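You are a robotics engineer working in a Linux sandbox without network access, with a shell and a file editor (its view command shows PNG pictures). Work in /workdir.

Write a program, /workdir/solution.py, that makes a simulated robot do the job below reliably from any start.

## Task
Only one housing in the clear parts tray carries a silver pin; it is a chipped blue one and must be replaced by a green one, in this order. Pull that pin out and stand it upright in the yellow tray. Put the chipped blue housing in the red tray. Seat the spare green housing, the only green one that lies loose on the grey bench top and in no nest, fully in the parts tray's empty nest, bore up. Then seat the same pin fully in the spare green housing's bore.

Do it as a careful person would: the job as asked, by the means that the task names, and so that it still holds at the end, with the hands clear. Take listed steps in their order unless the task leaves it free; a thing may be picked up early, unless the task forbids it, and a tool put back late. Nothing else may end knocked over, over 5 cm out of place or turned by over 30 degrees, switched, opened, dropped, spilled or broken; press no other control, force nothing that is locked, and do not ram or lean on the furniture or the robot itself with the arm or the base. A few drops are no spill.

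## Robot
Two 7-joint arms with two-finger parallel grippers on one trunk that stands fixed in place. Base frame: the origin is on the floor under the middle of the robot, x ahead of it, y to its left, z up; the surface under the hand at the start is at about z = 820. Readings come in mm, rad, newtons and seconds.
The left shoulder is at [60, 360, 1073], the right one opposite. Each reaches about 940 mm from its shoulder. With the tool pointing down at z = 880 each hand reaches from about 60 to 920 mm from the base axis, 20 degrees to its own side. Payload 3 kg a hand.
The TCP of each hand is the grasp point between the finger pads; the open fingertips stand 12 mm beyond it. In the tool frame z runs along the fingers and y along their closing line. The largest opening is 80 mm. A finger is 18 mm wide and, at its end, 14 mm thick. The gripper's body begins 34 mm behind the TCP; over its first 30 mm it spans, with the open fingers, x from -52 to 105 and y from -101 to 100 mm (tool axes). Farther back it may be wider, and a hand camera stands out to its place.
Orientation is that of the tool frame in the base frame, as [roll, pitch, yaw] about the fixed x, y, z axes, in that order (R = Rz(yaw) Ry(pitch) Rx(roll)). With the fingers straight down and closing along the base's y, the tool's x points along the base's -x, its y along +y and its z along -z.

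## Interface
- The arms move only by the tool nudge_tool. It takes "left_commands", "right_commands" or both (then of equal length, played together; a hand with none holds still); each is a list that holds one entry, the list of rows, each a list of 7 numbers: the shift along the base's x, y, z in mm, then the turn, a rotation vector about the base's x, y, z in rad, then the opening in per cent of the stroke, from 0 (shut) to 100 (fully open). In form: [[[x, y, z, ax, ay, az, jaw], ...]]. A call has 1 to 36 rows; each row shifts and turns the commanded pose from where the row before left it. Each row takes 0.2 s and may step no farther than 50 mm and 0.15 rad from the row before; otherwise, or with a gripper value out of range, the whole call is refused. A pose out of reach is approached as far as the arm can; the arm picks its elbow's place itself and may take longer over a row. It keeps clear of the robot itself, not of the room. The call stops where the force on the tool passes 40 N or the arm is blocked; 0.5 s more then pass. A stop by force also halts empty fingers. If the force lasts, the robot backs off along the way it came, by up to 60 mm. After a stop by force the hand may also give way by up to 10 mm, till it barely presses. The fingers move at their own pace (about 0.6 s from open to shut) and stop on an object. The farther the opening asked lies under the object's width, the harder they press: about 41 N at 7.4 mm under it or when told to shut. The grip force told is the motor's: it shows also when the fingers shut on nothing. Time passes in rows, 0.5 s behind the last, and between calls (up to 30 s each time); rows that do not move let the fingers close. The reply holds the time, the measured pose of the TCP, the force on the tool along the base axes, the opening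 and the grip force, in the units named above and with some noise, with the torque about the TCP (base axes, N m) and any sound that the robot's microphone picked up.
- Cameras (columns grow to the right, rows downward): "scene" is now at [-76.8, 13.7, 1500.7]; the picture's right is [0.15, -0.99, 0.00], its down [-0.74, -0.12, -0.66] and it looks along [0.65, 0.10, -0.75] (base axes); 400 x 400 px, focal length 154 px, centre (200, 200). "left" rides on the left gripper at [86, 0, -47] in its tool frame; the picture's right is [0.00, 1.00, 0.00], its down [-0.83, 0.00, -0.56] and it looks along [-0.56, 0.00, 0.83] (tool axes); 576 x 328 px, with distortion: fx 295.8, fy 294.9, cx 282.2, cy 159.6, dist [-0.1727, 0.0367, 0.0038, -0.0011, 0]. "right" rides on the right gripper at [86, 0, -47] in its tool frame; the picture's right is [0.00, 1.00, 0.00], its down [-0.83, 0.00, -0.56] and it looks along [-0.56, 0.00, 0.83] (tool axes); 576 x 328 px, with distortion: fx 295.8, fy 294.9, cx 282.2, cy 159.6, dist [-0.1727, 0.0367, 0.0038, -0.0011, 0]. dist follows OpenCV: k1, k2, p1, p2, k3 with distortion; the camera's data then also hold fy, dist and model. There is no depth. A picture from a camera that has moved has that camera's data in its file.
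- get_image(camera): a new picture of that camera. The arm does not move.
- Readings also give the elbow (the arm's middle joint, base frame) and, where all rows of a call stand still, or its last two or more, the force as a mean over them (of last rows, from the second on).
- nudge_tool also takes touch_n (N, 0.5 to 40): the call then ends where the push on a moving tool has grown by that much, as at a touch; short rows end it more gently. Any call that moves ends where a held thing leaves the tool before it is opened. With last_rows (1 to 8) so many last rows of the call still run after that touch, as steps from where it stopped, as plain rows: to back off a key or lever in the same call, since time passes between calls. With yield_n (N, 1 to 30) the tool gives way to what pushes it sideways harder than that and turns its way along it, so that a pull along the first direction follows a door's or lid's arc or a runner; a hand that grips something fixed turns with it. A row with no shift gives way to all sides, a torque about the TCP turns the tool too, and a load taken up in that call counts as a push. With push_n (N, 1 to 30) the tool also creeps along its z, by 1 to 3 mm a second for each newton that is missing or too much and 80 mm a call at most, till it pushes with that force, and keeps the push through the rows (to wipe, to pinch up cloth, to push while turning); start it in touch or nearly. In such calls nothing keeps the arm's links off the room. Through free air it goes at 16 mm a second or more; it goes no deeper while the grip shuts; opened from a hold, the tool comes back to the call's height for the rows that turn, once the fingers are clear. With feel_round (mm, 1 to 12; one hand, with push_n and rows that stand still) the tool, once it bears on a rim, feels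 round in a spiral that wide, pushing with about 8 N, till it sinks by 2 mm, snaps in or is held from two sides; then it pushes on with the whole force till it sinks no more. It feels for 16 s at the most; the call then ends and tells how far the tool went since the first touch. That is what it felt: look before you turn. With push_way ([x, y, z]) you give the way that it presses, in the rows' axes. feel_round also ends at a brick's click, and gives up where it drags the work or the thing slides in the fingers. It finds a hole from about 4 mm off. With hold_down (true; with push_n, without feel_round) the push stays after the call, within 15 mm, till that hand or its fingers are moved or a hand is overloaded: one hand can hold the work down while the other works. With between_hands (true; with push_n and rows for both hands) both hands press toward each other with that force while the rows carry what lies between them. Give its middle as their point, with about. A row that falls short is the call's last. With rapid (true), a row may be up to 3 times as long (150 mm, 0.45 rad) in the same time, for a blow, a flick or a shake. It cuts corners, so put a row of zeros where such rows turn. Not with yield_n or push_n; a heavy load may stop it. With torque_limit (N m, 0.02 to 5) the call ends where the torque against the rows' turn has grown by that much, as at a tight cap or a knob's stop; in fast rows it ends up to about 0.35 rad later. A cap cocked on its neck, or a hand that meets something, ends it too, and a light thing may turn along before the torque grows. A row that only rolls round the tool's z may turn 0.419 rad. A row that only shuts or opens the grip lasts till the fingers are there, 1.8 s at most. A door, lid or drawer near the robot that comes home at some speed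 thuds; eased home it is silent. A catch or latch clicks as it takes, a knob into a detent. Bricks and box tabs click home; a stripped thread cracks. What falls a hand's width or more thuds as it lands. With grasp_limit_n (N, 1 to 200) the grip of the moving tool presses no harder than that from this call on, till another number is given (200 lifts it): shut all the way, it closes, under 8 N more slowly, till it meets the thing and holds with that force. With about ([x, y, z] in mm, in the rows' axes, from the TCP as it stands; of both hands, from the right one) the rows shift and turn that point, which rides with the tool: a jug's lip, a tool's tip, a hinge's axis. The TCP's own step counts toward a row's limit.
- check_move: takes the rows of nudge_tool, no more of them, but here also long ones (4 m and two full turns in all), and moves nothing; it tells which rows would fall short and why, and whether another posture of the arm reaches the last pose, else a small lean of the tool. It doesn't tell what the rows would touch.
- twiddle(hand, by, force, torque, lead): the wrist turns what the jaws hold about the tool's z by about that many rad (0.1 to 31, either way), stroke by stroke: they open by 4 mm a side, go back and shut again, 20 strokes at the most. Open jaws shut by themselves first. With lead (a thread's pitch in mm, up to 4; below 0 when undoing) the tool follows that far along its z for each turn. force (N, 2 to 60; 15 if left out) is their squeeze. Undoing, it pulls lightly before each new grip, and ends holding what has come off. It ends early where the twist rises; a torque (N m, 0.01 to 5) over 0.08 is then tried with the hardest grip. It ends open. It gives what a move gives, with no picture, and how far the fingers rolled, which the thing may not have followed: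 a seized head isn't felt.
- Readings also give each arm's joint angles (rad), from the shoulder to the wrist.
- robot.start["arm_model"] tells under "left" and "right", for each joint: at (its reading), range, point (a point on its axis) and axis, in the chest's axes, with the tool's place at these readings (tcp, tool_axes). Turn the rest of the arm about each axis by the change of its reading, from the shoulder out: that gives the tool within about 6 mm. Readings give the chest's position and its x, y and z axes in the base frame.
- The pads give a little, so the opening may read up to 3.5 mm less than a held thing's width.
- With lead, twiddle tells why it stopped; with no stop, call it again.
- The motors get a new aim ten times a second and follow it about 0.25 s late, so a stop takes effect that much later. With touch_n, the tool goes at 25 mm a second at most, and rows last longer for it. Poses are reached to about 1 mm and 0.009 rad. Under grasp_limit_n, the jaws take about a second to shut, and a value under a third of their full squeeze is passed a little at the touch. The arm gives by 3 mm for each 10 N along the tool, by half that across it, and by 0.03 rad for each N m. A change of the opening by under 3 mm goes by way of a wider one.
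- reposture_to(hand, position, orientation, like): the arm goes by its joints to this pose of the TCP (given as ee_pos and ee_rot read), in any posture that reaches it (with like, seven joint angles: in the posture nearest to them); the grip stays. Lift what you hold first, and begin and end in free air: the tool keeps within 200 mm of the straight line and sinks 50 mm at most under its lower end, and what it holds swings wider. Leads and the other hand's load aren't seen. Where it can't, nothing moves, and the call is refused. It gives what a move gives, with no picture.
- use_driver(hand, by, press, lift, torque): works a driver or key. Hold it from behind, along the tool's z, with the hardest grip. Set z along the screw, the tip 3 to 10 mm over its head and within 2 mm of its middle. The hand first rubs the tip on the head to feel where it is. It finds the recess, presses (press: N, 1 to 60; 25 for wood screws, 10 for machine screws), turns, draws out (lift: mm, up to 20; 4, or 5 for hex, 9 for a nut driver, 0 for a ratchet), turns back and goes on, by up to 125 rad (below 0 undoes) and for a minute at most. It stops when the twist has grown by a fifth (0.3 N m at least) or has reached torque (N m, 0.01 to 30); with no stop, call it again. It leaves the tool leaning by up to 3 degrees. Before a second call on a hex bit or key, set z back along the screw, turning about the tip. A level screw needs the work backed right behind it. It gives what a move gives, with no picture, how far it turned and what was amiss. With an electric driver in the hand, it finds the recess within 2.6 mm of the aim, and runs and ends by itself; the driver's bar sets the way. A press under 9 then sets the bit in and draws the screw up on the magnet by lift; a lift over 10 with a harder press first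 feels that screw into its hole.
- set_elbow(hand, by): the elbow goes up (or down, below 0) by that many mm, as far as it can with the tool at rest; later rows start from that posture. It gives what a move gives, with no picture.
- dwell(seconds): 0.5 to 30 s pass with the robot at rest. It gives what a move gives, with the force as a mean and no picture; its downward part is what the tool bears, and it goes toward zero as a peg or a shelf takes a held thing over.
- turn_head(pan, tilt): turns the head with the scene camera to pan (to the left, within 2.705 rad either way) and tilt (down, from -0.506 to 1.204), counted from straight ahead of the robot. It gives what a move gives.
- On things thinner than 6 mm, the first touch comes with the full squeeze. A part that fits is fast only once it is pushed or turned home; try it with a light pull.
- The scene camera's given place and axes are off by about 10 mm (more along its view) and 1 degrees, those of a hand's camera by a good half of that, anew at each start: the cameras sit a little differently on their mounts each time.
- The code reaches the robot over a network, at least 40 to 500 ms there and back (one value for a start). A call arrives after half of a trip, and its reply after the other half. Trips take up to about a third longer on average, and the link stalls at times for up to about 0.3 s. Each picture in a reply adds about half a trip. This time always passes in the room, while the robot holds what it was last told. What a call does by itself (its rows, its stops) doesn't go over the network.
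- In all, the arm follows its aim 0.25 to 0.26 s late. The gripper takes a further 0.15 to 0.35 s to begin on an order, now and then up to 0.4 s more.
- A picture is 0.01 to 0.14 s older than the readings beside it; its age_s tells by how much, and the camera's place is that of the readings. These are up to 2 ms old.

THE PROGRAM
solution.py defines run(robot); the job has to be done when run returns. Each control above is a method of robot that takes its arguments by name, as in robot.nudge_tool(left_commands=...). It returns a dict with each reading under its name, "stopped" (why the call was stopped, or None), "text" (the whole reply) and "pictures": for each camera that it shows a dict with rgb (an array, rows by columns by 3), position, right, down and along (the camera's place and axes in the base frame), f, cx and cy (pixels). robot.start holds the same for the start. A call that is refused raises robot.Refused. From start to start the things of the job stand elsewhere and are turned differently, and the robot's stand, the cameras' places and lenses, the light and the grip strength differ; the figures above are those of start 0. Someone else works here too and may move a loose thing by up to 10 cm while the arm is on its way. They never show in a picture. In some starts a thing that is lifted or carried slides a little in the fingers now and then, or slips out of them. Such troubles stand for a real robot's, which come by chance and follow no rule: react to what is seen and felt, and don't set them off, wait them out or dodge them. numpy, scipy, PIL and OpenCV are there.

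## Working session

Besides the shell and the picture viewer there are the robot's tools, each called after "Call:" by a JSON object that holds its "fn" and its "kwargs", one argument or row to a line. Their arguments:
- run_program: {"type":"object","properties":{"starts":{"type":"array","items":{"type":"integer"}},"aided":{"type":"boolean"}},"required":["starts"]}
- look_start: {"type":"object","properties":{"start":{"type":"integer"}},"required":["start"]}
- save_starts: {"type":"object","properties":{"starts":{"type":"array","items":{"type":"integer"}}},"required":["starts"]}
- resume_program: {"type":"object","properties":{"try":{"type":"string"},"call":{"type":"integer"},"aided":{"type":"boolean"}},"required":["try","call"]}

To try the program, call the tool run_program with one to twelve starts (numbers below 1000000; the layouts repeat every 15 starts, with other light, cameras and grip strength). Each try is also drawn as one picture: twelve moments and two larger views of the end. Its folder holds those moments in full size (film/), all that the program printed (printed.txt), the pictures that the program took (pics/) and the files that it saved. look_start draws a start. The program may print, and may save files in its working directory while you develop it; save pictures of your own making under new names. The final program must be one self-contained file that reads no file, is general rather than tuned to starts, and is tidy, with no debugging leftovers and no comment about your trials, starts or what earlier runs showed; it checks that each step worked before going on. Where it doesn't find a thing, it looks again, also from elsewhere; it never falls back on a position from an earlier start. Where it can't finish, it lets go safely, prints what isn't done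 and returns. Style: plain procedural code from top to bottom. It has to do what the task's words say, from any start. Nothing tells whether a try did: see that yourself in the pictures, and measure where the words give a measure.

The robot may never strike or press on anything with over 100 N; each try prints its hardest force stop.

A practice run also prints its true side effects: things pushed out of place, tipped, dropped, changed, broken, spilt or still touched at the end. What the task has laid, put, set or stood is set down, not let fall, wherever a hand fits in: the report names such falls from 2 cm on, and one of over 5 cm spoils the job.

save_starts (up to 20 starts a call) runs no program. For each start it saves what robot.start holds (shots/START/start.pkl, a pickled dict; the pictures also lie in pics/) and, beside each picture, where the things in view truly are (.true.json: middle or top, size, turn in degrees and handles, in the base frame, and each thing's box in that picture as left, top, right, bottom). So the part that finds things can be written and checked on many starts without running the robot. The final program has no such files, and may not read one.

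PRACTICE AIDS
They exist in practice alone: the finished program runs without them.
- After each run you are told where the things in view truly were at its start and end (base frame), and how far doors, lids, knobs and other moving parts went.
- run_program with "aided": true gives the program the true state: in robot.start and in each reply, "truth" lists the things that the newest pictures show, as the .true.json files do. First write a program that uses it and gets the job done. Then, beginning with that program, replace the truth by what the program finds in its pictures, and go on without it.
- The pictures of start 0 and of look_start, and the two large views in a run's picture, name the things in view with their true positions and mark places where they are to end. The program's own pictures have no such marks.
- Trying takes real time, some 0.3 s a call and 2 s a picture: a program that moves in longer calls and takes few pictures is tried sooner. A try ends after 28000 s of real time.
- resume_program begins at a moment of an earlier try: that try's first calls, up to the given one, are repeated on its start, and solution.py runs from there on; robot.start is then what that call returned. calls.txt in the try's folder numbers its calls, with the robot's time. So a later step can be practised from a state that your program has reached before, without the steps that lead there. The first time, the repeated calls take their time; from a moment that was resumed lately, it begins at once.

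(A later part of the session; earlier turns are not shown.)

```bash
cd /workdir/dev; wc -l src/*; cat build.sh; cat src/a_head.py src/b_geom.py
```

```text
   55 src/a_head.py
  243 src/b_geom.py
  205 src/c1_fit.py
   78 src/c2_map.py
  179 src/d_move.py
  196 src/e1_find.py
  198 src/e2_stray.py
  226 src/f_job.py
 1380 total
#!/bin/sh
cd /workdir/dev; cat src/*.py > /workdir/solution.py
[ "$1" = final ] || cat debug_tail.py >> /workdir/solution.py
[ -n "$2" ] && cat "$2" >> /workdir/solution.py
python3 -m pyflakes /workdir/solution.py 2>/dev/null; python3 -c "import ast;ast.parse(open('/workdir/solution.py').read())"; wc -l /workdir/solution.py
"""Replace the chipped blue housing in the parts tray by the spare green one, and move its pin over.

The nest lies at the edge of reach, so the hand works leaning, with its camera on the far side looking
straight down. Parts are measured by fitting their outlines to the hand camera's pictures, where they
lie and again in the fingers. Lengths are in mm, angles in rad, places in the base frame. A pose is a
pair (rotation matrix, position); a part's own origin is the middle of its foot.
"""
from itertools import product

import cv2
import numpy as np
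from scipy.optimize import least_squares
from scipy.spatial.transform import Rotation

UP = np.array([0.0, 0.0, 1.0])
LEVEL = np.eye(3)

# The bench and the things on it.
BENCH_Z = 820.0
OPEN_BENCH_X = (190.0, 740.0)
NEST_ABOVE_BENCH = 67.0
TRAY_SIZE, TRAY_HEIGHT, TRAY_FLOOR = (190.0, 125.0), 35.0, 4.0
PIN_RADIUS, PIN_LENGTH = 12.5, 48.0
PIN_REVERSED = (np.diag([1.0, -1.0, -1.0]), UP * PIN_LENGTH)
FLANGE_HALF, FLANGE_CORNER, FLANGE_TOP = (28.85, 23.85), 8.0, 5.0
BOSS_RADIUS = {"green": 20.15, "blue": 18.1}
HEIGHT = {"green": 20.0, "blue": 23.0, "pin": PIN_LENGTH}
BORE_RADIUS = (13.55, 13.1)
NEST_HALF, NEST_RIM = (31.4, 26.4), 3.8
HUES = {"green": (68, 92), "blue": (108, 130), "yellow": (18, 34), "red": (172, 8)}

# The station's furniture as seen from the nest: x from, x to, y from, y to, height above the bench.
PLATFORMS = [(-151, 151, -208, 46, 70.5), (-158, 160, 55, 360, 60)]
KEEP_OFF = [(-151, 151, -490, -208, 100), (0, 70, 210, 280, 85),  # the blue housings
            (-372, -260, 98, 335, 54), (-340, -292, 114, 320, 76),  # the control box and its controls
            (-366, -206, -457, -351, 62), (-380, -280, -700, -480, 75),  # the pin block and the plugs
            (-220, -145, 190, 295, 600)]  # the post
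OTHER_NESTS = [(x, y, 0) for x in (-99.5, 0, 100.5) for y in (0, -80, -160) if x or y]
WHITE_TRAY = (-281, -124, 0)
MAP_CELL, MAP_ORIGIN, MAP_SHAPE = 2.0, np.array([0.0, -900.0]), (620, 900)

# The robot.
CAMERA_AXES = Rotation.from_euler("xyz", [-34.2, 0.0, 90.0], degrees=True).as_matrix()
MOUNT_SPREAD = np.array([4.0, 4.0, 4.0, 0.008, 0.008, 0.008])
SIDE = {"left": 1, "right": -1}
SHOULDER = np.array([60.0, 360.0, 1073.0])
PARK = np.array([400.0, 540.0, 1130.0])
ELBOW_UP = [0.3, 0.3, 0.0, 2.1, 0.0, 0.5, -3.0]
LEAN = np.radians(29)
TRAVEL_Z, CARRY_Z = 975.0, 930.0
GRIP_HEIGHT = {"green": 21.5, "blue": 23.0, "pin": 40.0}
GRIP_WIDTH = {"green": 39.3, "blue": 35.5, "pin": 24.3}
TOPPLES_AT = {"green": 0.7, "blue": 0.7, "pin": 0.2}
ON_ITS_SIDE = {"green": 1.8, "blue": 1.8, "pin": np.pi / 2}
MOST_TROUBLES = 24


# ---------------------------------------------------------------- geometry

def turn(rotvec):
    return cv2.Rodrigues(np.asarray(rotvec, float))[0]


def attitudes(angles):
    """Orientations for angles in degrees: the way that a part leans, how far it leans, and its turn about its axis."""
    return Rotation.from_euler("ZYZ", angles, degrees=True).as_matrix()


def unit(v):
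    return v / np.maximum(np.linalg.norm(v, axis=-1, keepdims=True), 1e-9)


def apart(a, b):
    """Distance between two places, seen from above."""
    return float(np.hypot(a[0] - b[0], a[1] - b[1]))


def at_height(place, z):
    return np.array([place[0], place[1], z], float)


def outward(heading):
    return np.array([np.cos(heading), np.sin(heading), 0.0])


def nearest_angle(angle, to, period=2 * np.pi):
    return to + (angle - to + period / 2) % period - period / 2


def yaw_of(rot):
    return float(np.arctan2(rot[1, 0], rot[0, 0]))


def tilt_of(rot):
    return float(np.arccos(np.clip(rot[2, 2], -1, 1)))


def apply(pose, points):
    return points @ pose[0].T + pose[1]


def compose(a, b):
    return a[0] @ b[0], apply(a, b[1])


def invert(pose):
    return pose[0].T, -pose[0].T @ pose[1]


def grid(*axes):
    return np.stack(np.meshgrid(*axes, indexing="ij"), -1).reshape(-1, len(axes))


def span(half, step):
    return np.linspace(-half, half, 2 * round(half / step) + 1)


def circle(radius, z, count=48):
    a = np.linspace(0, 2 * np.pi, count, endpoint=False)
    return np.c_[radius * np.cos(a), radius * np.sin(a), np.full(count, z)]


def rounded_box(half, radius, z):
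    arcs = []
    for k, signs in enumerate(((1, 1), (-1, 1), (-1, -1), (1, -1))):
        a = (k + np.linspace(0, 1, 5)) * np.pi / 2
        arcs.append(signs * (np.array(half) - radius) + radius * np.c_[np.cos(a), np.sin(a)])
    loop = np.vstack([np.vstack([arc, np.linspace(arc[-1], arcs[(k + 1) % 4][0], 14)[1:-1]])
                      for k, arc in enumerate(arcs)])
    return np.c_[loop, np.full(len(loop), z)]


def in_hull(corners, points):
    hull = cv2.convexHull(corners.astype(np.float32))[:, 0]
    side = np.roll(hull, -1, 0) - hull
    inward = np.c_[-side[:, 1], side[:, 0]]
    return (points @ inward.T >= (hull * inward).sum(1)).all(-1)


# ---------------------------------------------------------------- pictures

def white_balanced(rgb):
    pixels = rgb[::3, ::3].reshape(-1, 3)
    greyish = pixels[(pixels.min(1) > 0.68 * pixels.max(1)) & (pixels.max(1) > 60) & (pixels.max(1) < 245)]
    cast = np.median(greyish / greyish.mean(1, keepdims=True), 0) if len(greyish) else np.ones(3)
    return np.minimum(rgb / cast, 255).astype(np.float32)


def make_view(picture, mount, opening=None, camera_at=np.zeros(3)):
    """A picture with its camera's data, colour channels and, for a hand camera, the tool's pose."""
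    u, _, vt = np.linalg.svd(np.column_stack([picture["right"], picture["down"], picture["along"]]))
    axes, position = u @ vt, np.array(picture["position"], float)
    rgb = white_balanced(cv2.GaussianBlur(picture["rgb"].astype(np.float32), (0, 0), 0.7))
    red, green, blue = cv2.split(rgb)
    tool = axes @ CAMERA_AXES.T
    return {"axes": axes, "position": position, "mount": mount, "opening": opening,
            "tool": (tool, position - tool @ camera_at),
            "focal": np.array([picture["f"], picture.get("fy", picture["f"])]),
            "centre": np.array([picture["cx"], picture["cy"]]), "dist": picture.get("dist", np.zeros(5)),
            "rgb": rgb, "hsv": cv2.cvtColor(rgb.round().astype(np.uint8), cv2.COLOR_RGB2HSV),
            "green": green - red, "blue": blue - (red + green) / 2,
            "pad": -rgb.mean(2), "nest": rgb.min(2)}


def eye(view):
    """The camera's pose, corrected by what is known about its mount."""
    return view["axes"] @ turn(view["mount"][3:]), view["position"] + view["axes"] @ view["mount"][:3]


def flatten(view, points):
    """Where points fall in a picture without distortion, of focal length 1."""
    axes, place = eye(view)
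    q = (points - place) @ axes
    return q[..., :2] / np.maximum(q[..., 2:], 1.0)


def project(view, points):
    q = flatten(view, points)
    x, y = q[..., 0], q[..., 1]
    k1, k2, p1, p2, k3 = view["dist"]
    r = x * x + y * y
    gain = 1 + r * (k1 + r * (k2 + r * k3))
    bent = np.stack([x * gain + 2 * p1 * x * y + p2 * (r + 2 * x * x),
                     y * gain + p1 * (r + 2 * y * y) + 2 * p2 * x * y], -1)
    return np.clip(bent * view["focal"] + view["centre"], -9999, 9999)


def sample(image, pixels):
    """The image's values at pixels given as rows x columns x 2."""
    pixels = pixels.astype(np.float32)
    return cv2.remap(image, pixels[..., 0], pixels[..., 1], cv2.INTER_LINEAR, borderMode=cv2.BORDER_REPLICATE)


def in_sight(view, points):
    """Which points lie inside the picture and not behind the fingers."""
    pixels = project(view, points)
    seen = ((pixels > 3) & (pixels < np.array(view["rgb"].shape[1::-1]) - 4)).all(-1)
    if view["opening"] is not None:
        spots = flatten(view, points)
        for profile in ([(-1, 13), (16, 13), (-1, -9), (16, -9)], [(6, -6), (20, -6), (10, -40), (30, -40)]):
            for side in (1, -1):
                finger = [(x, side * (view["opening"] / 2 + y), z) for x in (-11, 11) for y, z in profile]
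                seen &= ~in_hull(flatten(view, apply(view["tool"], np.array(finger))), spots)
    return seen


def colour_at(view, colour, points):
    """For points given as rows x columns x 3: 1 where the colour shows, -1 where not, 0 out of sight."""
    hue, saturation, value = cv2.split(view["hsv"])
    low, high = HUES[colour]
    mask = ((hue.astype(int) - low) % 180 <= (high - low) % 180) & (saturation > 100) & (value > 25)
    return sample(2 * mask.astype(np.float32) - 1, project(view, points)) * in_sight(view, points)


def plane(middle, half, step):
    """A level square of points: rows run along x, columns along y."""
    steps = span(half, step)
    return (middle + grid(steps, steps, [0.0])).reshape(len(steps), len(steps), 3)


def peaks(score, points, least, gap, most=40):
    """The points with the highest scores, best first and at least a gap apart."""
    found = []
    while score.max() > least and len(found) < most:
        found.append(points[np.unravel_index(score.argmax(), score.shape)])
        score = score * (np.linalg.norm((points - found[-1])[..., :2], axis=2) > gap)
    return found


def mean_over(image, kernel):
    return cv2.filter2D(np.float32(image), -1, np.float32(kernel / kernel.sum()), borderType=cv2.BORDER_CONSTANT)


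def patches(shown, points, least):
    """The middles of housing-sized patches, on a plane with a step of 3 mm."""
    share = mean_over(np.maximum(shown, 0), cv2.getStructuringElement(cv2.MORPH_ELLIPSE, (21, 21)))
    return peaks(cv2.GaussianBlur(share, (0, 0), 1.5), points, least, 52)


def colour_spots(view, colour, middle, half, least=0.35):
    """Places on the level of middle where a housing of the colour shows."""
    points = plane(middle, half, 3.0)
    return patches(colour_at(view, colour, points), points, least)


def edges_across(views, points, yaws):
    """For each of the yaws of half a turn: how clearly edges run across it rather than along it, from -1 to 1."""
    total, count = 0.0, 0.0
    for view in views:
        image = cv2.GaussianBlur(np.log(sample(view["rgb"], project(view, points)) + 25), (0, 0), 0.7)
        by_x, by_y = [cv2.Sobel(image, -1, *order) / 8 for order in ((0, 1), (1, 0))]
        across = np.array([np.linalg.norm(by_x * np.cos(yaw) + by_y * np.sin(yaw), axis=2) for yaw in yaws])
        along = np.roll(across, len(yaws) // 2, 0)
        seen = in_sight(view, points)
        total, count = total + seen * (across - along) / (across + along + 0.04), count + seen
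    return np.float32(total / np.maximum(count, 1))


def pin_guesses(views, floor, free):
    """The likeliest pins on the free points of the floor, a plane with a step of 1.5 mm: (place, attitudes, likeness).

    A lying pin has two ends, two flanks and stripes of light along it; a standing one shows a round top.
    """
    yaws, offsets = np.radians(np.arange(0, 180, 11.25)), plane(np.zeros(3), 33.0, 1.5)
    lying, standing = [], 0.0
    for yaw, low, high in zip(yaws, *[edges_across(views, floor + UP * z, yaws) for z in (PIN_RADIUS, PIN_LENGTH)]):
        u, v, _ = np.moveaxis(offsets @ turn(UP * yaw), -1, 0)
        ends, flanks, top = [cv2.dilate(np.maximum(edges, 0), np.ones((3, 3))) for edges in (low, -low, high)]
        signs = [mean_over(-low, (abs(u) < 19) & (abs(v) < 10))]
        for side in (1, -1):
            signs += [mean_over(ends, (abs(u - side * PIN_LENGTH / 2) < 1) & (abs(v) < 9)),
                      mean_over(flanks, (abs(v - side * PIN_RADIUS) < 1) & (abs(u) < 20))]
        lying.append(free * np.prod(np.maximum(signs, 0), 0) ** 0.2)
        standing += free * mean_over(top, (abs(abs(u) - PIN_RADIUS) < 1) & (abs(v) < 1.5)) / len(yaws)
    lying, ways = np.max(lying, 0), np.degrees(yaws[np.argmax(lying, 0)])
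    upright = attitudes([(0, 0, 0)] + [(way, 22, 0) for way in range(0, 360, 60)])
    guesses = [(at[:3], upright, at[3]) for at in peaks(standing, np.dstack([floor, standing]), 0.4, 15, 3)]
    for at in peaks(lying, np.dstack([floor, lying, ways]), 0.3, 15, 4):
        guesses.append((at[:3], attitudes(grid(at[4] + span(5, 5), 90 + span(30, 15), [0])), at[3]))
    return guesses


def on_open_bench(points):
    return (points[..., 0] > OPEN_BENCH_X[0]) & (points[..., 0] < OPEN_BENCH_X[1])


def tray_in_view(view, colour, middle, half):
    """The middle and the yaw of the coloured tray, or None."""
    points = plane(at_height(middle, BENCH_Z + TRAY_HEIGHT), half, 3.0)
    shown = colour_at(view, colour, points) * on_open_bench(points)
    offsets = plane(np.zeros(3), 117.0, 3.0)
    best = (0.0, None, None)
    for yaw in np.radians(np.arange(0, 180, 3)):
        inside = (np.abs(offsets @ turn(UP * yaw))[..., :2] < np.array(TRAY_SIZE) / 2).all(-1)
        score = cv2.GaussianBlur(mean_over(shown, inside), (0, 0), 1.0)
        if score.max() > best[0]:
            best = (score.max(), points[np.unravel_index(score.argmax(), score.shape)], yaw)
    return (at_height(best[1], BENCH_Z + TRAY_FLOOR), best[2]) if best[0] > 0.3 else None
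```

```bash
cd /workdir/dev; cat src/c1_fit.py src/c2_map.py src/d_move.py
```

```text
# ---------------------------------------------------------------- fitting outlines

def housing_loops(kind):
    top = HEIGHT[kind]
    return [rounded_box(FLANGE_HALF, FLANGE_CORNER, 1.2), rounded_box(FLANGE_HALF, FLANGE_CORNER, FLANGE_TOP),
            circle(BOSS_RADIUS[kind], FLANGE_TOP), circle(BOSS_RADIUS[kind], top - 0.4),
            circle(BORE_RADIUS[0], top - 0.7), circle(BORE_RADIUS[1], 1.2)]


LOOPS = {"green": housing_loops("green"), "blue": housing_loops("blue"),
         "pin": [circle(PIN_RADIUS, 1.0), circle(PIN_RADIUS, PIN_LENGTH - 0.4)],
         "seated pin": [circle(PIN_RADIUS, HEIGHT["blue"] + 2.0), circle(PIN_RADIUS, PIN_LENGTH - 0.4)],
         "nest": [rounded_box(NEST_HALF, 2.0, NEST_RIM)]}


def normals_of(curve, closed=True):
    along = np.roll(curve, -1, 0) - np.roll(curve, 1, 0) if closed else np.gradient(curve, axis=0)
    return unit(np.c_[along[:, 1], -along[:, 0]])


def covers(loops, spots):
    """Which spots of a flat picture a part covers, given its loops in that picture."""
    covered = in_hull(np.vstack(loops[:2]), spots)
    if len(loops) > 2:
        covered |= in_hull(np.vstack(loops[2:4]), spots)
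        covered &= ~(in_hull(loops[4], spots) & in_hull(loops[5], spots))
    return covered


def pad_outline(view, pose):
    """The borders between a black finger pad and the light finger or the background."""
    lines = [np.linspace(a, b, 10) for a, b in (((8.8, 9.3, -3.5), (8.8, 9.3, 7.0)),
                                                ((8.8, 2.5, 9.4), (8.8, 7.0, 9.4)),
                                                ((6.3, 8.1, -6.0), (1.8, 8.1, -6.0)))]
    points = np.vstack(lines)
    normals = np.vstack([normals_of(project(view, apply(pose, line)), False) for line in lines])
    away = project(view, apply(pose, points)) - project(view, apply(pose, np.array([8.8, 3.0, 0.0])))
    return points, normals * np.sign((normals * away).sum(1, keepdims=True))


def outline(view, kind, pose):
    """The points of a part, in its own frame, that should show as edges, and their outward normals."""
    if kind == "pad":
        return pad_outline(view, pose)
    loops = [flatten(view, apply(pose, loop)) for loop in LOOPS[kind]]
    points, spots = np.vstack(LOOPS[kind]), np.vstack(loops)
    normals = np.vstack([normals_of(loop) for loop in loops])
    seen_from = apply(invert(pose), eye(view)[1])
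    off_axis = np.hypot(*seen_from[:2])
    if kind == "nest":
        side = np.ones(len(points))
    else:
        close, wide = [covers(loops, spots - gap * normals) * 1.0 - covers(loops, spots + gap * normals)
                       for gap in (0.0006, 0.008)]
        side = close * (close == wide)
    if kind in BOSS_RADIUS and abs(seen_from[2]) > 3.3 * off_axis:
        # Looking into the bore, its wall is dark, and the rims of the near face show all the way round.
        loop = np.repeat(range(len(loops)), [len(each) for each in loops])
        for k, way in {3: -1, 4: 1, 5: 0}.items() if seen_from[2] > 0 else {4: 0, 5: -1}.items():
            side[loop == k] = way
    if kind.endswith("pin"):
        side[:len(side) // 2] *= kind == "pin"
        side[(points[:, 2] > PIN_LENGTH - 2) & (seen_from[2] > PIN_LENGTH)] = 1
        for way in (1, -1) if off_axis > 1.5 * PIN_RADIUS else ():
            flank = outward(np.arctan2(seen_from[1], seen_from[0]) + way * np.arccos(PIN_RADIUS / off_axis))
            line = PIN_RADIUS * flank + np.outer(np.linspace(points[0, 2] + 2, PIN_LENGTH - 4, 14), UP)
            points, side = np.vstack([points, line]), np.r_[side, np.ones(len(line))]
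            normals = np.vstack([normals, normals_of(flatten(view, apply(pose, line)), False)])
    keep = (side != 0) & in_sight(view, apply(pose, points))
    return points[keep], normals[keep] * side[keep, None]


def edge_strength(view, kind, pixels, normals, blur=0.75):
    """How strongly the kind's edge shows at the pixels: a colour step, any step, or a white line."""
    if kind == "nest":
        inner, middle, outer = [sample(view[kind], pixels + gap * normals) for gap in (-2, 0, 2)]
        return middle - (inner + outer) / 2
    image = view["rgb"] if kind.endswith("pin") else view[kind]
    step = sample(image, pixels - blur * normals) - sample(image, pixels + blur * normals)
    return np.linalg.norm(step, axis=-1) if kind.endswith("pin") else step


def find_edges(view, kind, pixels, normals, reach):
    """The best edge along each normal within reach (pixels), and a weight for it."""
    offsets = span(reach + 0.5, 0.5)
    strength = edge_strength(view, kind, pixels[:, None] + offsets[:, None] * normals[:, None], normals[:, None])
    inner = strength[:, 1:-1]
    score = inner * (inner >= strength[:, 2:]) * (inner > strength[:, :-2]) * np.exp(-(offsets[1:-1] / reach) ** 2)
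    best, each = score.argmax(1) + 1, np.arange(len(pixels))
    a, b, c = strength[each, best - 1], strength[each, best], strength[each, best + 1]
    shift = offsets[best] + 0.5 * np.clip(0.5 * (a - c) / np.minimum(a - 2 * b + c, -1e-6), -1, 1)
    inside = ((pixels > 3) & (pixels < np.array(view["rgb"].shape[1::-1]) - 4)).all(1)
    return pixels + shift[:, None] * normals, inside * (score.max(1) > 2.5) * np.sqrt(np.clip(b / 16, 0, 1))


def shift_scores(view, kind, pose, shifts, rough=False):
    """How well the part's outline meets edges after each of the shifts, from 0 to 1."""
    points, normals = [each[::3 if rough else 1] for each in outline(view, kind, pose)]
    if len(points) < 10:
        return np.zeros(len(shifts))
    pixels = project(view, apply(pose, points) + shifts[:, None])
    strength = edge_strength(view, kind, pixels, normals, 3.0 if rough else 0.75)
    return (np.maximum(strength, 0) / (np.abs(strength) + 12)).mean(1)


def fit(views, parts, guess, spread, reaches=(4.0, 2.5, 1.5)):
    """Adjust numbers till the outlines of parts(view, numbers), a list of (kind, pose), meet the edges.

    Returns the numbers and the share of the outlines that lies on an edge.
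    """
    numbers = guess = np.array(guess, float)

    def misses(trial):
        placed = [parts(view, trial) for view in views]
        return np.concatenate([((project(views[v], apply(placed[v][k][1], points)) - edges) * normals).sum(1)
                               for v, k, points, normals, edges, _ in marks])

    for reach in reaches:
        marks = []
        for v, view in enumerate(views):
            for k, (kind, pose) in enumerate(parts(view, numbers)):
                points, normals = outline(view, kind, pose)
                if len(points):
                    found = find_edges(view, kind, project(view, apply(pose, points)), normals, reach)
                    marks.append((v, k, points, normals, *found))
        if not marks:
            return numbers, 0.0
        weights = np.concatenate([mark[-1] for mark in marks])
        numbers = least_squares(lambda trial: np.r_[misses(trial) * weights, 0.3 * (trial - guess) / spread],
                                numbers, loss="cauchy", f_scale=reach / 4, x_scale=spread, max_nfev=12).x
    return numbers, float(np.sum(weights * (np.abs(misses(numbers)) < 0.9)) / max(len(weights), 30))


def fit_pose(views, kind, pose, spread, held=False, **options):
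    """Refine a pose, given in the tool's frame if held; spread is how far it may shift and turn."""
    pivot = UP * HEIGHT.get(kind, 0.0) / 2

    def moved(numbers):
        rot = turn(numbers[3:]) @ pose[0]
        return rot, apply(pose, pivot) + numbers[:3] - rot @ pivot

    def parts(view, numbers):
        return [(kind, compose(view["tool"], moved(numbers)) if held else moved(numbers))]

    numbers, quality = fit(views, parts, np.zeros(6), np.array(spread, float), **options)
    return moved(numbers), quality


def fit_standing(views, kind, place, reach, yaws=(0.0,), rise=0.01, tilt=1e-4):
    """The pose and quality of an upright part within reach of the place, starting from the best of the yaws."""
    shifts = grid(span(reach, 1.0), span(reach, 1.0), [0.0])
    scores = np.array([sum(shift_scores(view, kind, (turn(UP * yaw), place), shifts) for view in views)
                       for yaw in yaws])
    y, s = np.unravel_index(scores.argmax(), scores.shape)
    return fit_pose(views, kind, (turn(UP * yaws[y]), place + shifts[s]), [5, 5, rise, tilt, tilt, 0.2])


HOUSING_ATTITUDES = attitudes(np.vstack([grid([0], [0, 180], np.arange(0, 180, 15)),
                                         grid(np.arange(0, 360, 60), [25, 155], np.arange(0, 180, 23)),
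                                         grid(np.arange(0, 360, 20), [60, 103], [0, 90])]))


def fit_any_way_up(views, kind, place, rots, height):
    """Poses, with their quality, for a part whose middle is at most a height above the place."""
    rough = kind != "pin"
    steps = span(12.0, 3.0) if rough else span(4.5, 1.5)
    shifts = grid(steps, steps, np.arange(7.0, height, 5.0 if rough else 3.0))
    guesses = [(rot, place - rot @ UP * HEIGHT[kind] / 2) for rot in rots]
    scores = np.array([sum(shift_scores(view, kind, guess, shifts, rough) for view in views) for guess in guesses])
    starts = [(guesses[g][0], guesses[g][1] + shifts[scores[g].argmax()])
              for g in np.argsort(-scores.max(1))[:6 if rough else 2]]
    reaches = (6.0, 4.0, 2.5, 1.5) if rough else (3.0, 2.0, 1.5)
    return [fit_pose(views, kind, pose, [5, 5, 5, 0.2, 0.2, 0.2], reaches=reaches) for pose in starts]


def pads(view):
    half = view["opening"] / 2
    return [("pad", compose(view["tool"], (np.diag([1.0, side, 1.0]), np.array([0.0, side * half, 0.0]))))
            for side in (1, -1)]


def calibrate(views, housings=()):
    """Fit the mount that the views share to the fingers and to green housings that stand on one level.

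    Returns that level and the quality of the fit.
    """
    mount = views[0]["mount"]
    if not housings:
        mount[:] = 0
        shifts = grid(span(15.0, 1.0), span(15.0, 1.0), span(26.0, 2.0))
        scores = sum(shift_scores(view, *pad, -shifts @ view["axes"].T) for view in views for pad in pads(view))
        mount[:3] = shifts[scores.argmax()]

    def parts(view, numbers):
        mount[:] = numbers[:6]
        standing = [("green", (turn(UP * yaw), np.array([x, y, numbers[6]])))
                    for x, y, yaw in numbers[7:].reshape(-1, 3)]
        return pads(view) + standing

    guess = np.r_[mount, BENCH_Z + NEST_ABOVE_BENCH, [n for rot, pos in housings for n in (*pos[:2], yaw_of(rot))]]
    numbers, quality = fit(views, parts, guess, np.r_[MOUNT_SPREAD, 5.0, [5.0, 5.0, 0.2] * len(housings)])
    mount[:] = numbers[:6]
    return numbers[6], quality


# ---------------------------------------------------------------- a height map of the bench

def skin(kind):
    """Points all over a part, in its own frame."""
    if kind == "pin":
        return np.vstack([circle(PIN_RADIUS, z, 16) for z in np.linspace(0, PIN_LENGTH, 9)])
    return np.vstack([rounded_box(FLANGE_HALF, FLANGE_CORNER, z) for z in (0, FLANGE_TOP)]
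                     + [circle(BOSS_RADIUS[kind], z, 24) for z in np.linspace(FLANGE_TOP + 3, HEIGHT[kind], 3)])


def middle_of(kind, pose):
    return apply(pose, UP * HEIGHT[kind] / 2)


def furniture(job, boxes):
    below_nest = at_height(job["nest"][1], BENCH_Z)
    return [below_nest + grid(box[:2], box[2:4], box[4:]) for box in boxes]


def height_map(shapes):
    """Heights by x and y. Each shape, a set of points, fills its outline with its top, over the earlier ones."""
    heights = np.full(MAP_SHAPE, BENCH_Z, np.float32)
    for shape in shapes:
        cells = np.round((shape[:, :2] - MAP_ORIGIN) / MAP_CELL).astype(np.int32)
        cv2.fillConvexPoly(heights, cv2.convexHull(cells[:, ::-1].copy()), float(shape[:, 2].max()))
    return heights


def height_at(heights, points):
    cells = np.round((points[..., :2] - MAP_ORIGIN) / MAP_CELL).astype(int)
    return heights[np.clip(cells[..., 0], 0, MAP_SHAPE[0] - 1), np.clip(cells[..., 1], 0, MAP_SHAPE[1] - 1)]


def widened(heights, margin):
    size = 2 * round(margin / MAP_CELL) + 1
    return cv2.dilate(heights, cv2.getStructuringElement(cv2.MORPH_ELLIPSE, (size, size)))


def obstacles(job, part):
    """The height map of all that is known to be on the bench, but for the part."""
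    nest = job["nest"][1]
    shapes = furniture(job, PLATFORMS + KEEP_OFF)
    for middle, yaw in [(nest + WHITE_TRAY, 0.0)] + [tray for tray in job["trays"].values() if tray]:
        for wall, z in ((0, TRAY_HEIGHT), (4, TRAY_FLOOR)):
            rim = rounded_box(np.array(TRAY_SIZE) / 2 - wall, 10.0, z)
            shapes.append(apply((turn(UP * yaw), at_height(middle, BENCH_Z)), rim))
    shapes.append(apply(job["nest"], rounded_box(NEST_HALF, 2.0, 0.0)))
    shapes += [nest + offset + circle(BOSS_RADIUS["green"], HEIGHT["green"]) for offset in OTHER_NESTS]
    for other in (job[kind] for kind in HEIGHT if job[kind] is not part):
        if other["pose"] is not None:
            shapes.append(apply(other["pose"], skin(other["kind"])))
        elif other["last_seen"] is not None:
            shapes.append(at_height(other["last_seen"], BENCH_Z) + circle(50.0, HEIGHT[other["kind"]]))
    return height_map(shapes)


def floor_at(job, points):
    """The points, moved onto the bench or the station's platforms."""
    heights = height_at(height_map(furniture(job, PLATFORMS)), points)
    return np.concatenate([points[..., :2], np.maximum(heights, BENCH_Z + TRAY_FLOOR / 2)[..., None]], -1)


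BODY = np.vstack([grid(span(31, 8), span(101, 8), [-34]), grid(np.arange(41, 106, 8), span(32, 8), [-34]),
                  grid([-52], span(32, 8), [-46]), circle(55, -110, 24), circle(60, -170, 24)])
FINGER = np.vstack([grid(span(9, 4.5), np.linspace(0, thickness, 5), [z])
                    for thickness, z in ((14, 12), (17, 0), (21, -17))])


def gripper(opening):
    """Points on the underside of the hand, in the tool's frame."""
    finger = FINGER + (0, opening / 2, 0)
    return np.vstack([BODY, finger, finger * (1, -1, 1)])


def clearance(heights, points):
    return (points[..., 2] - height_at(heights, points)).min(-1)


# ---------------------------------------------------------------- moving a hand

def hand_rot(heading, lean):
    """The tool's orientation with the fingers leaning toward the heading, and the camera on that side."""
    return turn(UP * heading) @ turn([0.0, -lean, 0.0]) @ np.diag([1.0, -1.0, -1.0])


def reading(job, name):
    return job["reply"][job["hand"] + "_" + name]


def arm(job):
    return job["arms"][job["hand"]]


def hand_pose(job):
    """The tool's orientation, place, heading and lean as measured."""
    rot = Rotation.from_euler("xyz", reading(job, "ee_rot")).as_matrix()
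    heading = nearest_angle(np.arctan2(rot[0, 1], -rot[1, 1]), arm(job)["heading"])
    return rot, reading(job, "ee_pos") + arm(job)["offset"], heading, np.arctan2(rot[2, 0], -rot[2, 2])


def shoulder(job):
    return SHOULDER * (1, SIDE[job["hand"]], 1)


def radial(job, place):
    """The heading from the shoulder to the place."""
    return float(np.arctan2(*(place - shoulder(job))[1::-1]))


def rows_to(job, waypoints, step, angle=0.125):
    """Rows that take the tool straight through waypoints given as (place, heading, lean)."""
    rot, *last = hand_pose(job)
    rows = []
    for point in waypoints:
        shift, swing, nod = [new - old for new, old in zip(point, last)]
        count = int(max(np.linalg.norm(shift) / step, np.hypot(swing, nod) / angle)) + 1
        for k in range(1, count + 1):
            new = hand_rot(last[1] + swing * k / count, last[2] + nod * k / count)
            rows.append([*shift / count, *Rotation.from_matrix(new @ rot.T).as_rotvec(), arm(job)["jaw"]])
            rot = new
        last = point
    return np.array(rows).tolist()


def still(job, count):
    return [[0.0] * 6 + [arm(job)["jaw"]]] * count


def play(job, rows, **options):
    """Play rows on the working hand. Returns whether they ended at a touch; any other stop is an error."""
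    for first in range(0, len(rows), 36):
        commands = {job["hand"] + "_commands": [rows[first:first + 36]]}
        job["reply"] = job["robot"].nudge_tool(**commands, **options)
        arm(job)["heading"] += sum(row[5] for row in rows[first:first + 36]) / 2
        arm(job)["heading"] = hand_pose(job)[2]
        stopped = job["reply"]["stopped"]
        if job["held"] and reading(job, "gripper_width") < 10:
            part, job["held"] = job["held"], None
            part["last_seen"] = hand_pose(job)[1]
            arm(job)["jaw"] = 100.0
            job["reply"] = job["robot"].nudge_tool(**{job["hand"] + "_commands": [[[0, 0, 3, 0, 0, 0, 100]] * 2]})
            raise RuntimeError(f"the {part['name']} slipped out of the fingers")
        if stopped and ("as much as was asked" in stopped or "feel_round" in options):
            return True
        if stopped:
            raise RuntimeError(stopped)
    return False


def move(job, place, heading=None, lean=None, step=30.0, **options):
    _, _, old_heading, old_lean = hand_pose(job)
    point = (place, old_heading if heading is None else heading, old_lean if lean is None else lean)
    return play(job, rows_to(job, [point], step), **options)


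def settle(job, place, heading, lean, within=0.5):
    """Go to a pose close by, and make up for what the arm misses it by."""
    for _ in range(4):
        move(job, place, heading, lean, step=15.0)
        if apart(hand_pose(job)[1], place) < within:
            break
    if np.linalg.norm(hand_pose(job)[1] - place) > 4:
        raise RuntimeError("the hand does not reach its place")


def set_jaw(job, opening):
    """Open the fingers to so many mm, or shut them."""
    arm(job)["jaw"] = float(np.clip(opening / 0.8, 0, 100))
    play(job, still(job, 2))


def hub(job, z):
    """The free place in front of the nest, where the hand can turn all the way round."""
    return at_height(job["station"] + (-360, -60, 0), z)


def route(job, place, heading, lean):
    """Waypoints over everything on the bench. Wide turns, and ways into or out of the station, go by the hub."""
    _, start, old_heading, old_lean = hand_pose(job)
    z = CARRY_Z + GRIP_HEIGHT[job["held"]["kind"]] if job["held"] else TRAVEL_Z
    points = [(at_height(start, z), old_heading, old_lean)] if start[2] < z - 3 else []
    if job["station"] is not None:
        via = hub(job, max(z, (start[2] + place[2]) / 2))
        if abs(heading - old_heading) > 2.0:
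            points += [(via, old_heading, old_lean), (via, heading, lean)]
        elif (start[0] > via[0] + 15) != (place[0] > via[0] + 15):
            points.append((via, heading, lean) if place[0] > start[0] else (via, old_heading, old_lean))
    if place[2] < z - 3:
        points.append((at_height(place, z), heading, lean))
    return points + [(place, heading, lean)]


def travel(job, place, heading, lean=LEAN):
    step = 30.0 if job["held"] else 45.0
    if apart(place, shoulder(job)) > 700 and np.abs(reading(job, "joint angles")[:5:2]).max() > 1.8:
        play(job, rows_to(job, route(job, hub(job, 1080.0), heading, lean), step))
        job["reply"] = job["robot"].reposture_to(hand=job["hand"], position=reading(job, "ee_pos"),
                                                 orientation=reading(job, "ee_rot"), like=ELBOW_UP)
    play(job, rows_to(job, route(job, place, heading, lean), step) + still(job, 4))


def in_reach(job, waypoints):
    rows = rows_to(job, waypoints, 150.0, 0.4)
    return "every row is in reach" in job["robot"].check_move(**{job["hand"] + "_commands": [rows]})["text"]


def park(job):
    """Take the working hand to its side, out of the head camera's sight of the bench."""
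    side = SIDE[job["hand"]]
    if apart(hand_pose(job)[1], PARK * (1, side, 1)) > 20:
        travel(job, PARK * (1, side, 1), side * np.pi / 3, 0.0)


def use_hand(job, hand):
    if hand != job["hand"]:
        park(job)
        job["hand"] = hand


def look(job):
    """A view from the working hand's camera. It also ties the tool's readings to that camera."""
    picture = job["robot"].get_image(camera=job["hand"])["pictures"][job["hand"]]
    view = make_view(picture, arm(job)["mount"], reading(job, "gripper_width"), arm(job)["camera_at"])
    arm(job)["offset"] = view["tool"][1] - reading(job, "ee_pos")
    return view


def look_down_on(job, place, heading, height=110.0):
    travel(job, place + UP * height - 45 * outward(heading), heading)
    return look(job)


def look_from_above(job, place, height):
    """A wide view of a place. Near the shoulder the hand stays farther out and looks back."""
    heading, beyond = radial(job, place), max(0.0, 540 - apart(place, shoulder(job)))
    lean = LEAN - min(np.arctan2(beyond, height + 80), 0.6)
    travel(job, place + UP * height + (0.6 * beyond - 45) * outward(heading), heading, lean)
    return look(job)


def look_from_two_sides(job, place, height):
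    """Two views of a place, taken side by side from within reach and well away from the post."""
    nest, aside = job["nest"][1], 25 + 0.17 * height
    if place[0] > nest[0] - 420:
        place = np.array([place[0], min(place[1], nest[1] + 50 - aside), place[2]])
    heading = radial(job, place)
    place = place - max(apart(place, shoulder(job)) - 870, 0) * outward(heading)
    arm(job)["jaw"] = 100.0 * (job["held"] is None)
    return [look_from_above(job, place + way * aside * outward(heading + np.pi / 2), height) for way in (1, -1)]


def look_over_bench(job):
    """A view from the head camera."""
    park(job)
    return make_view(job["robot"].get_image(camera="scene")["pictures"]["scene"], np.zeros(6))
```

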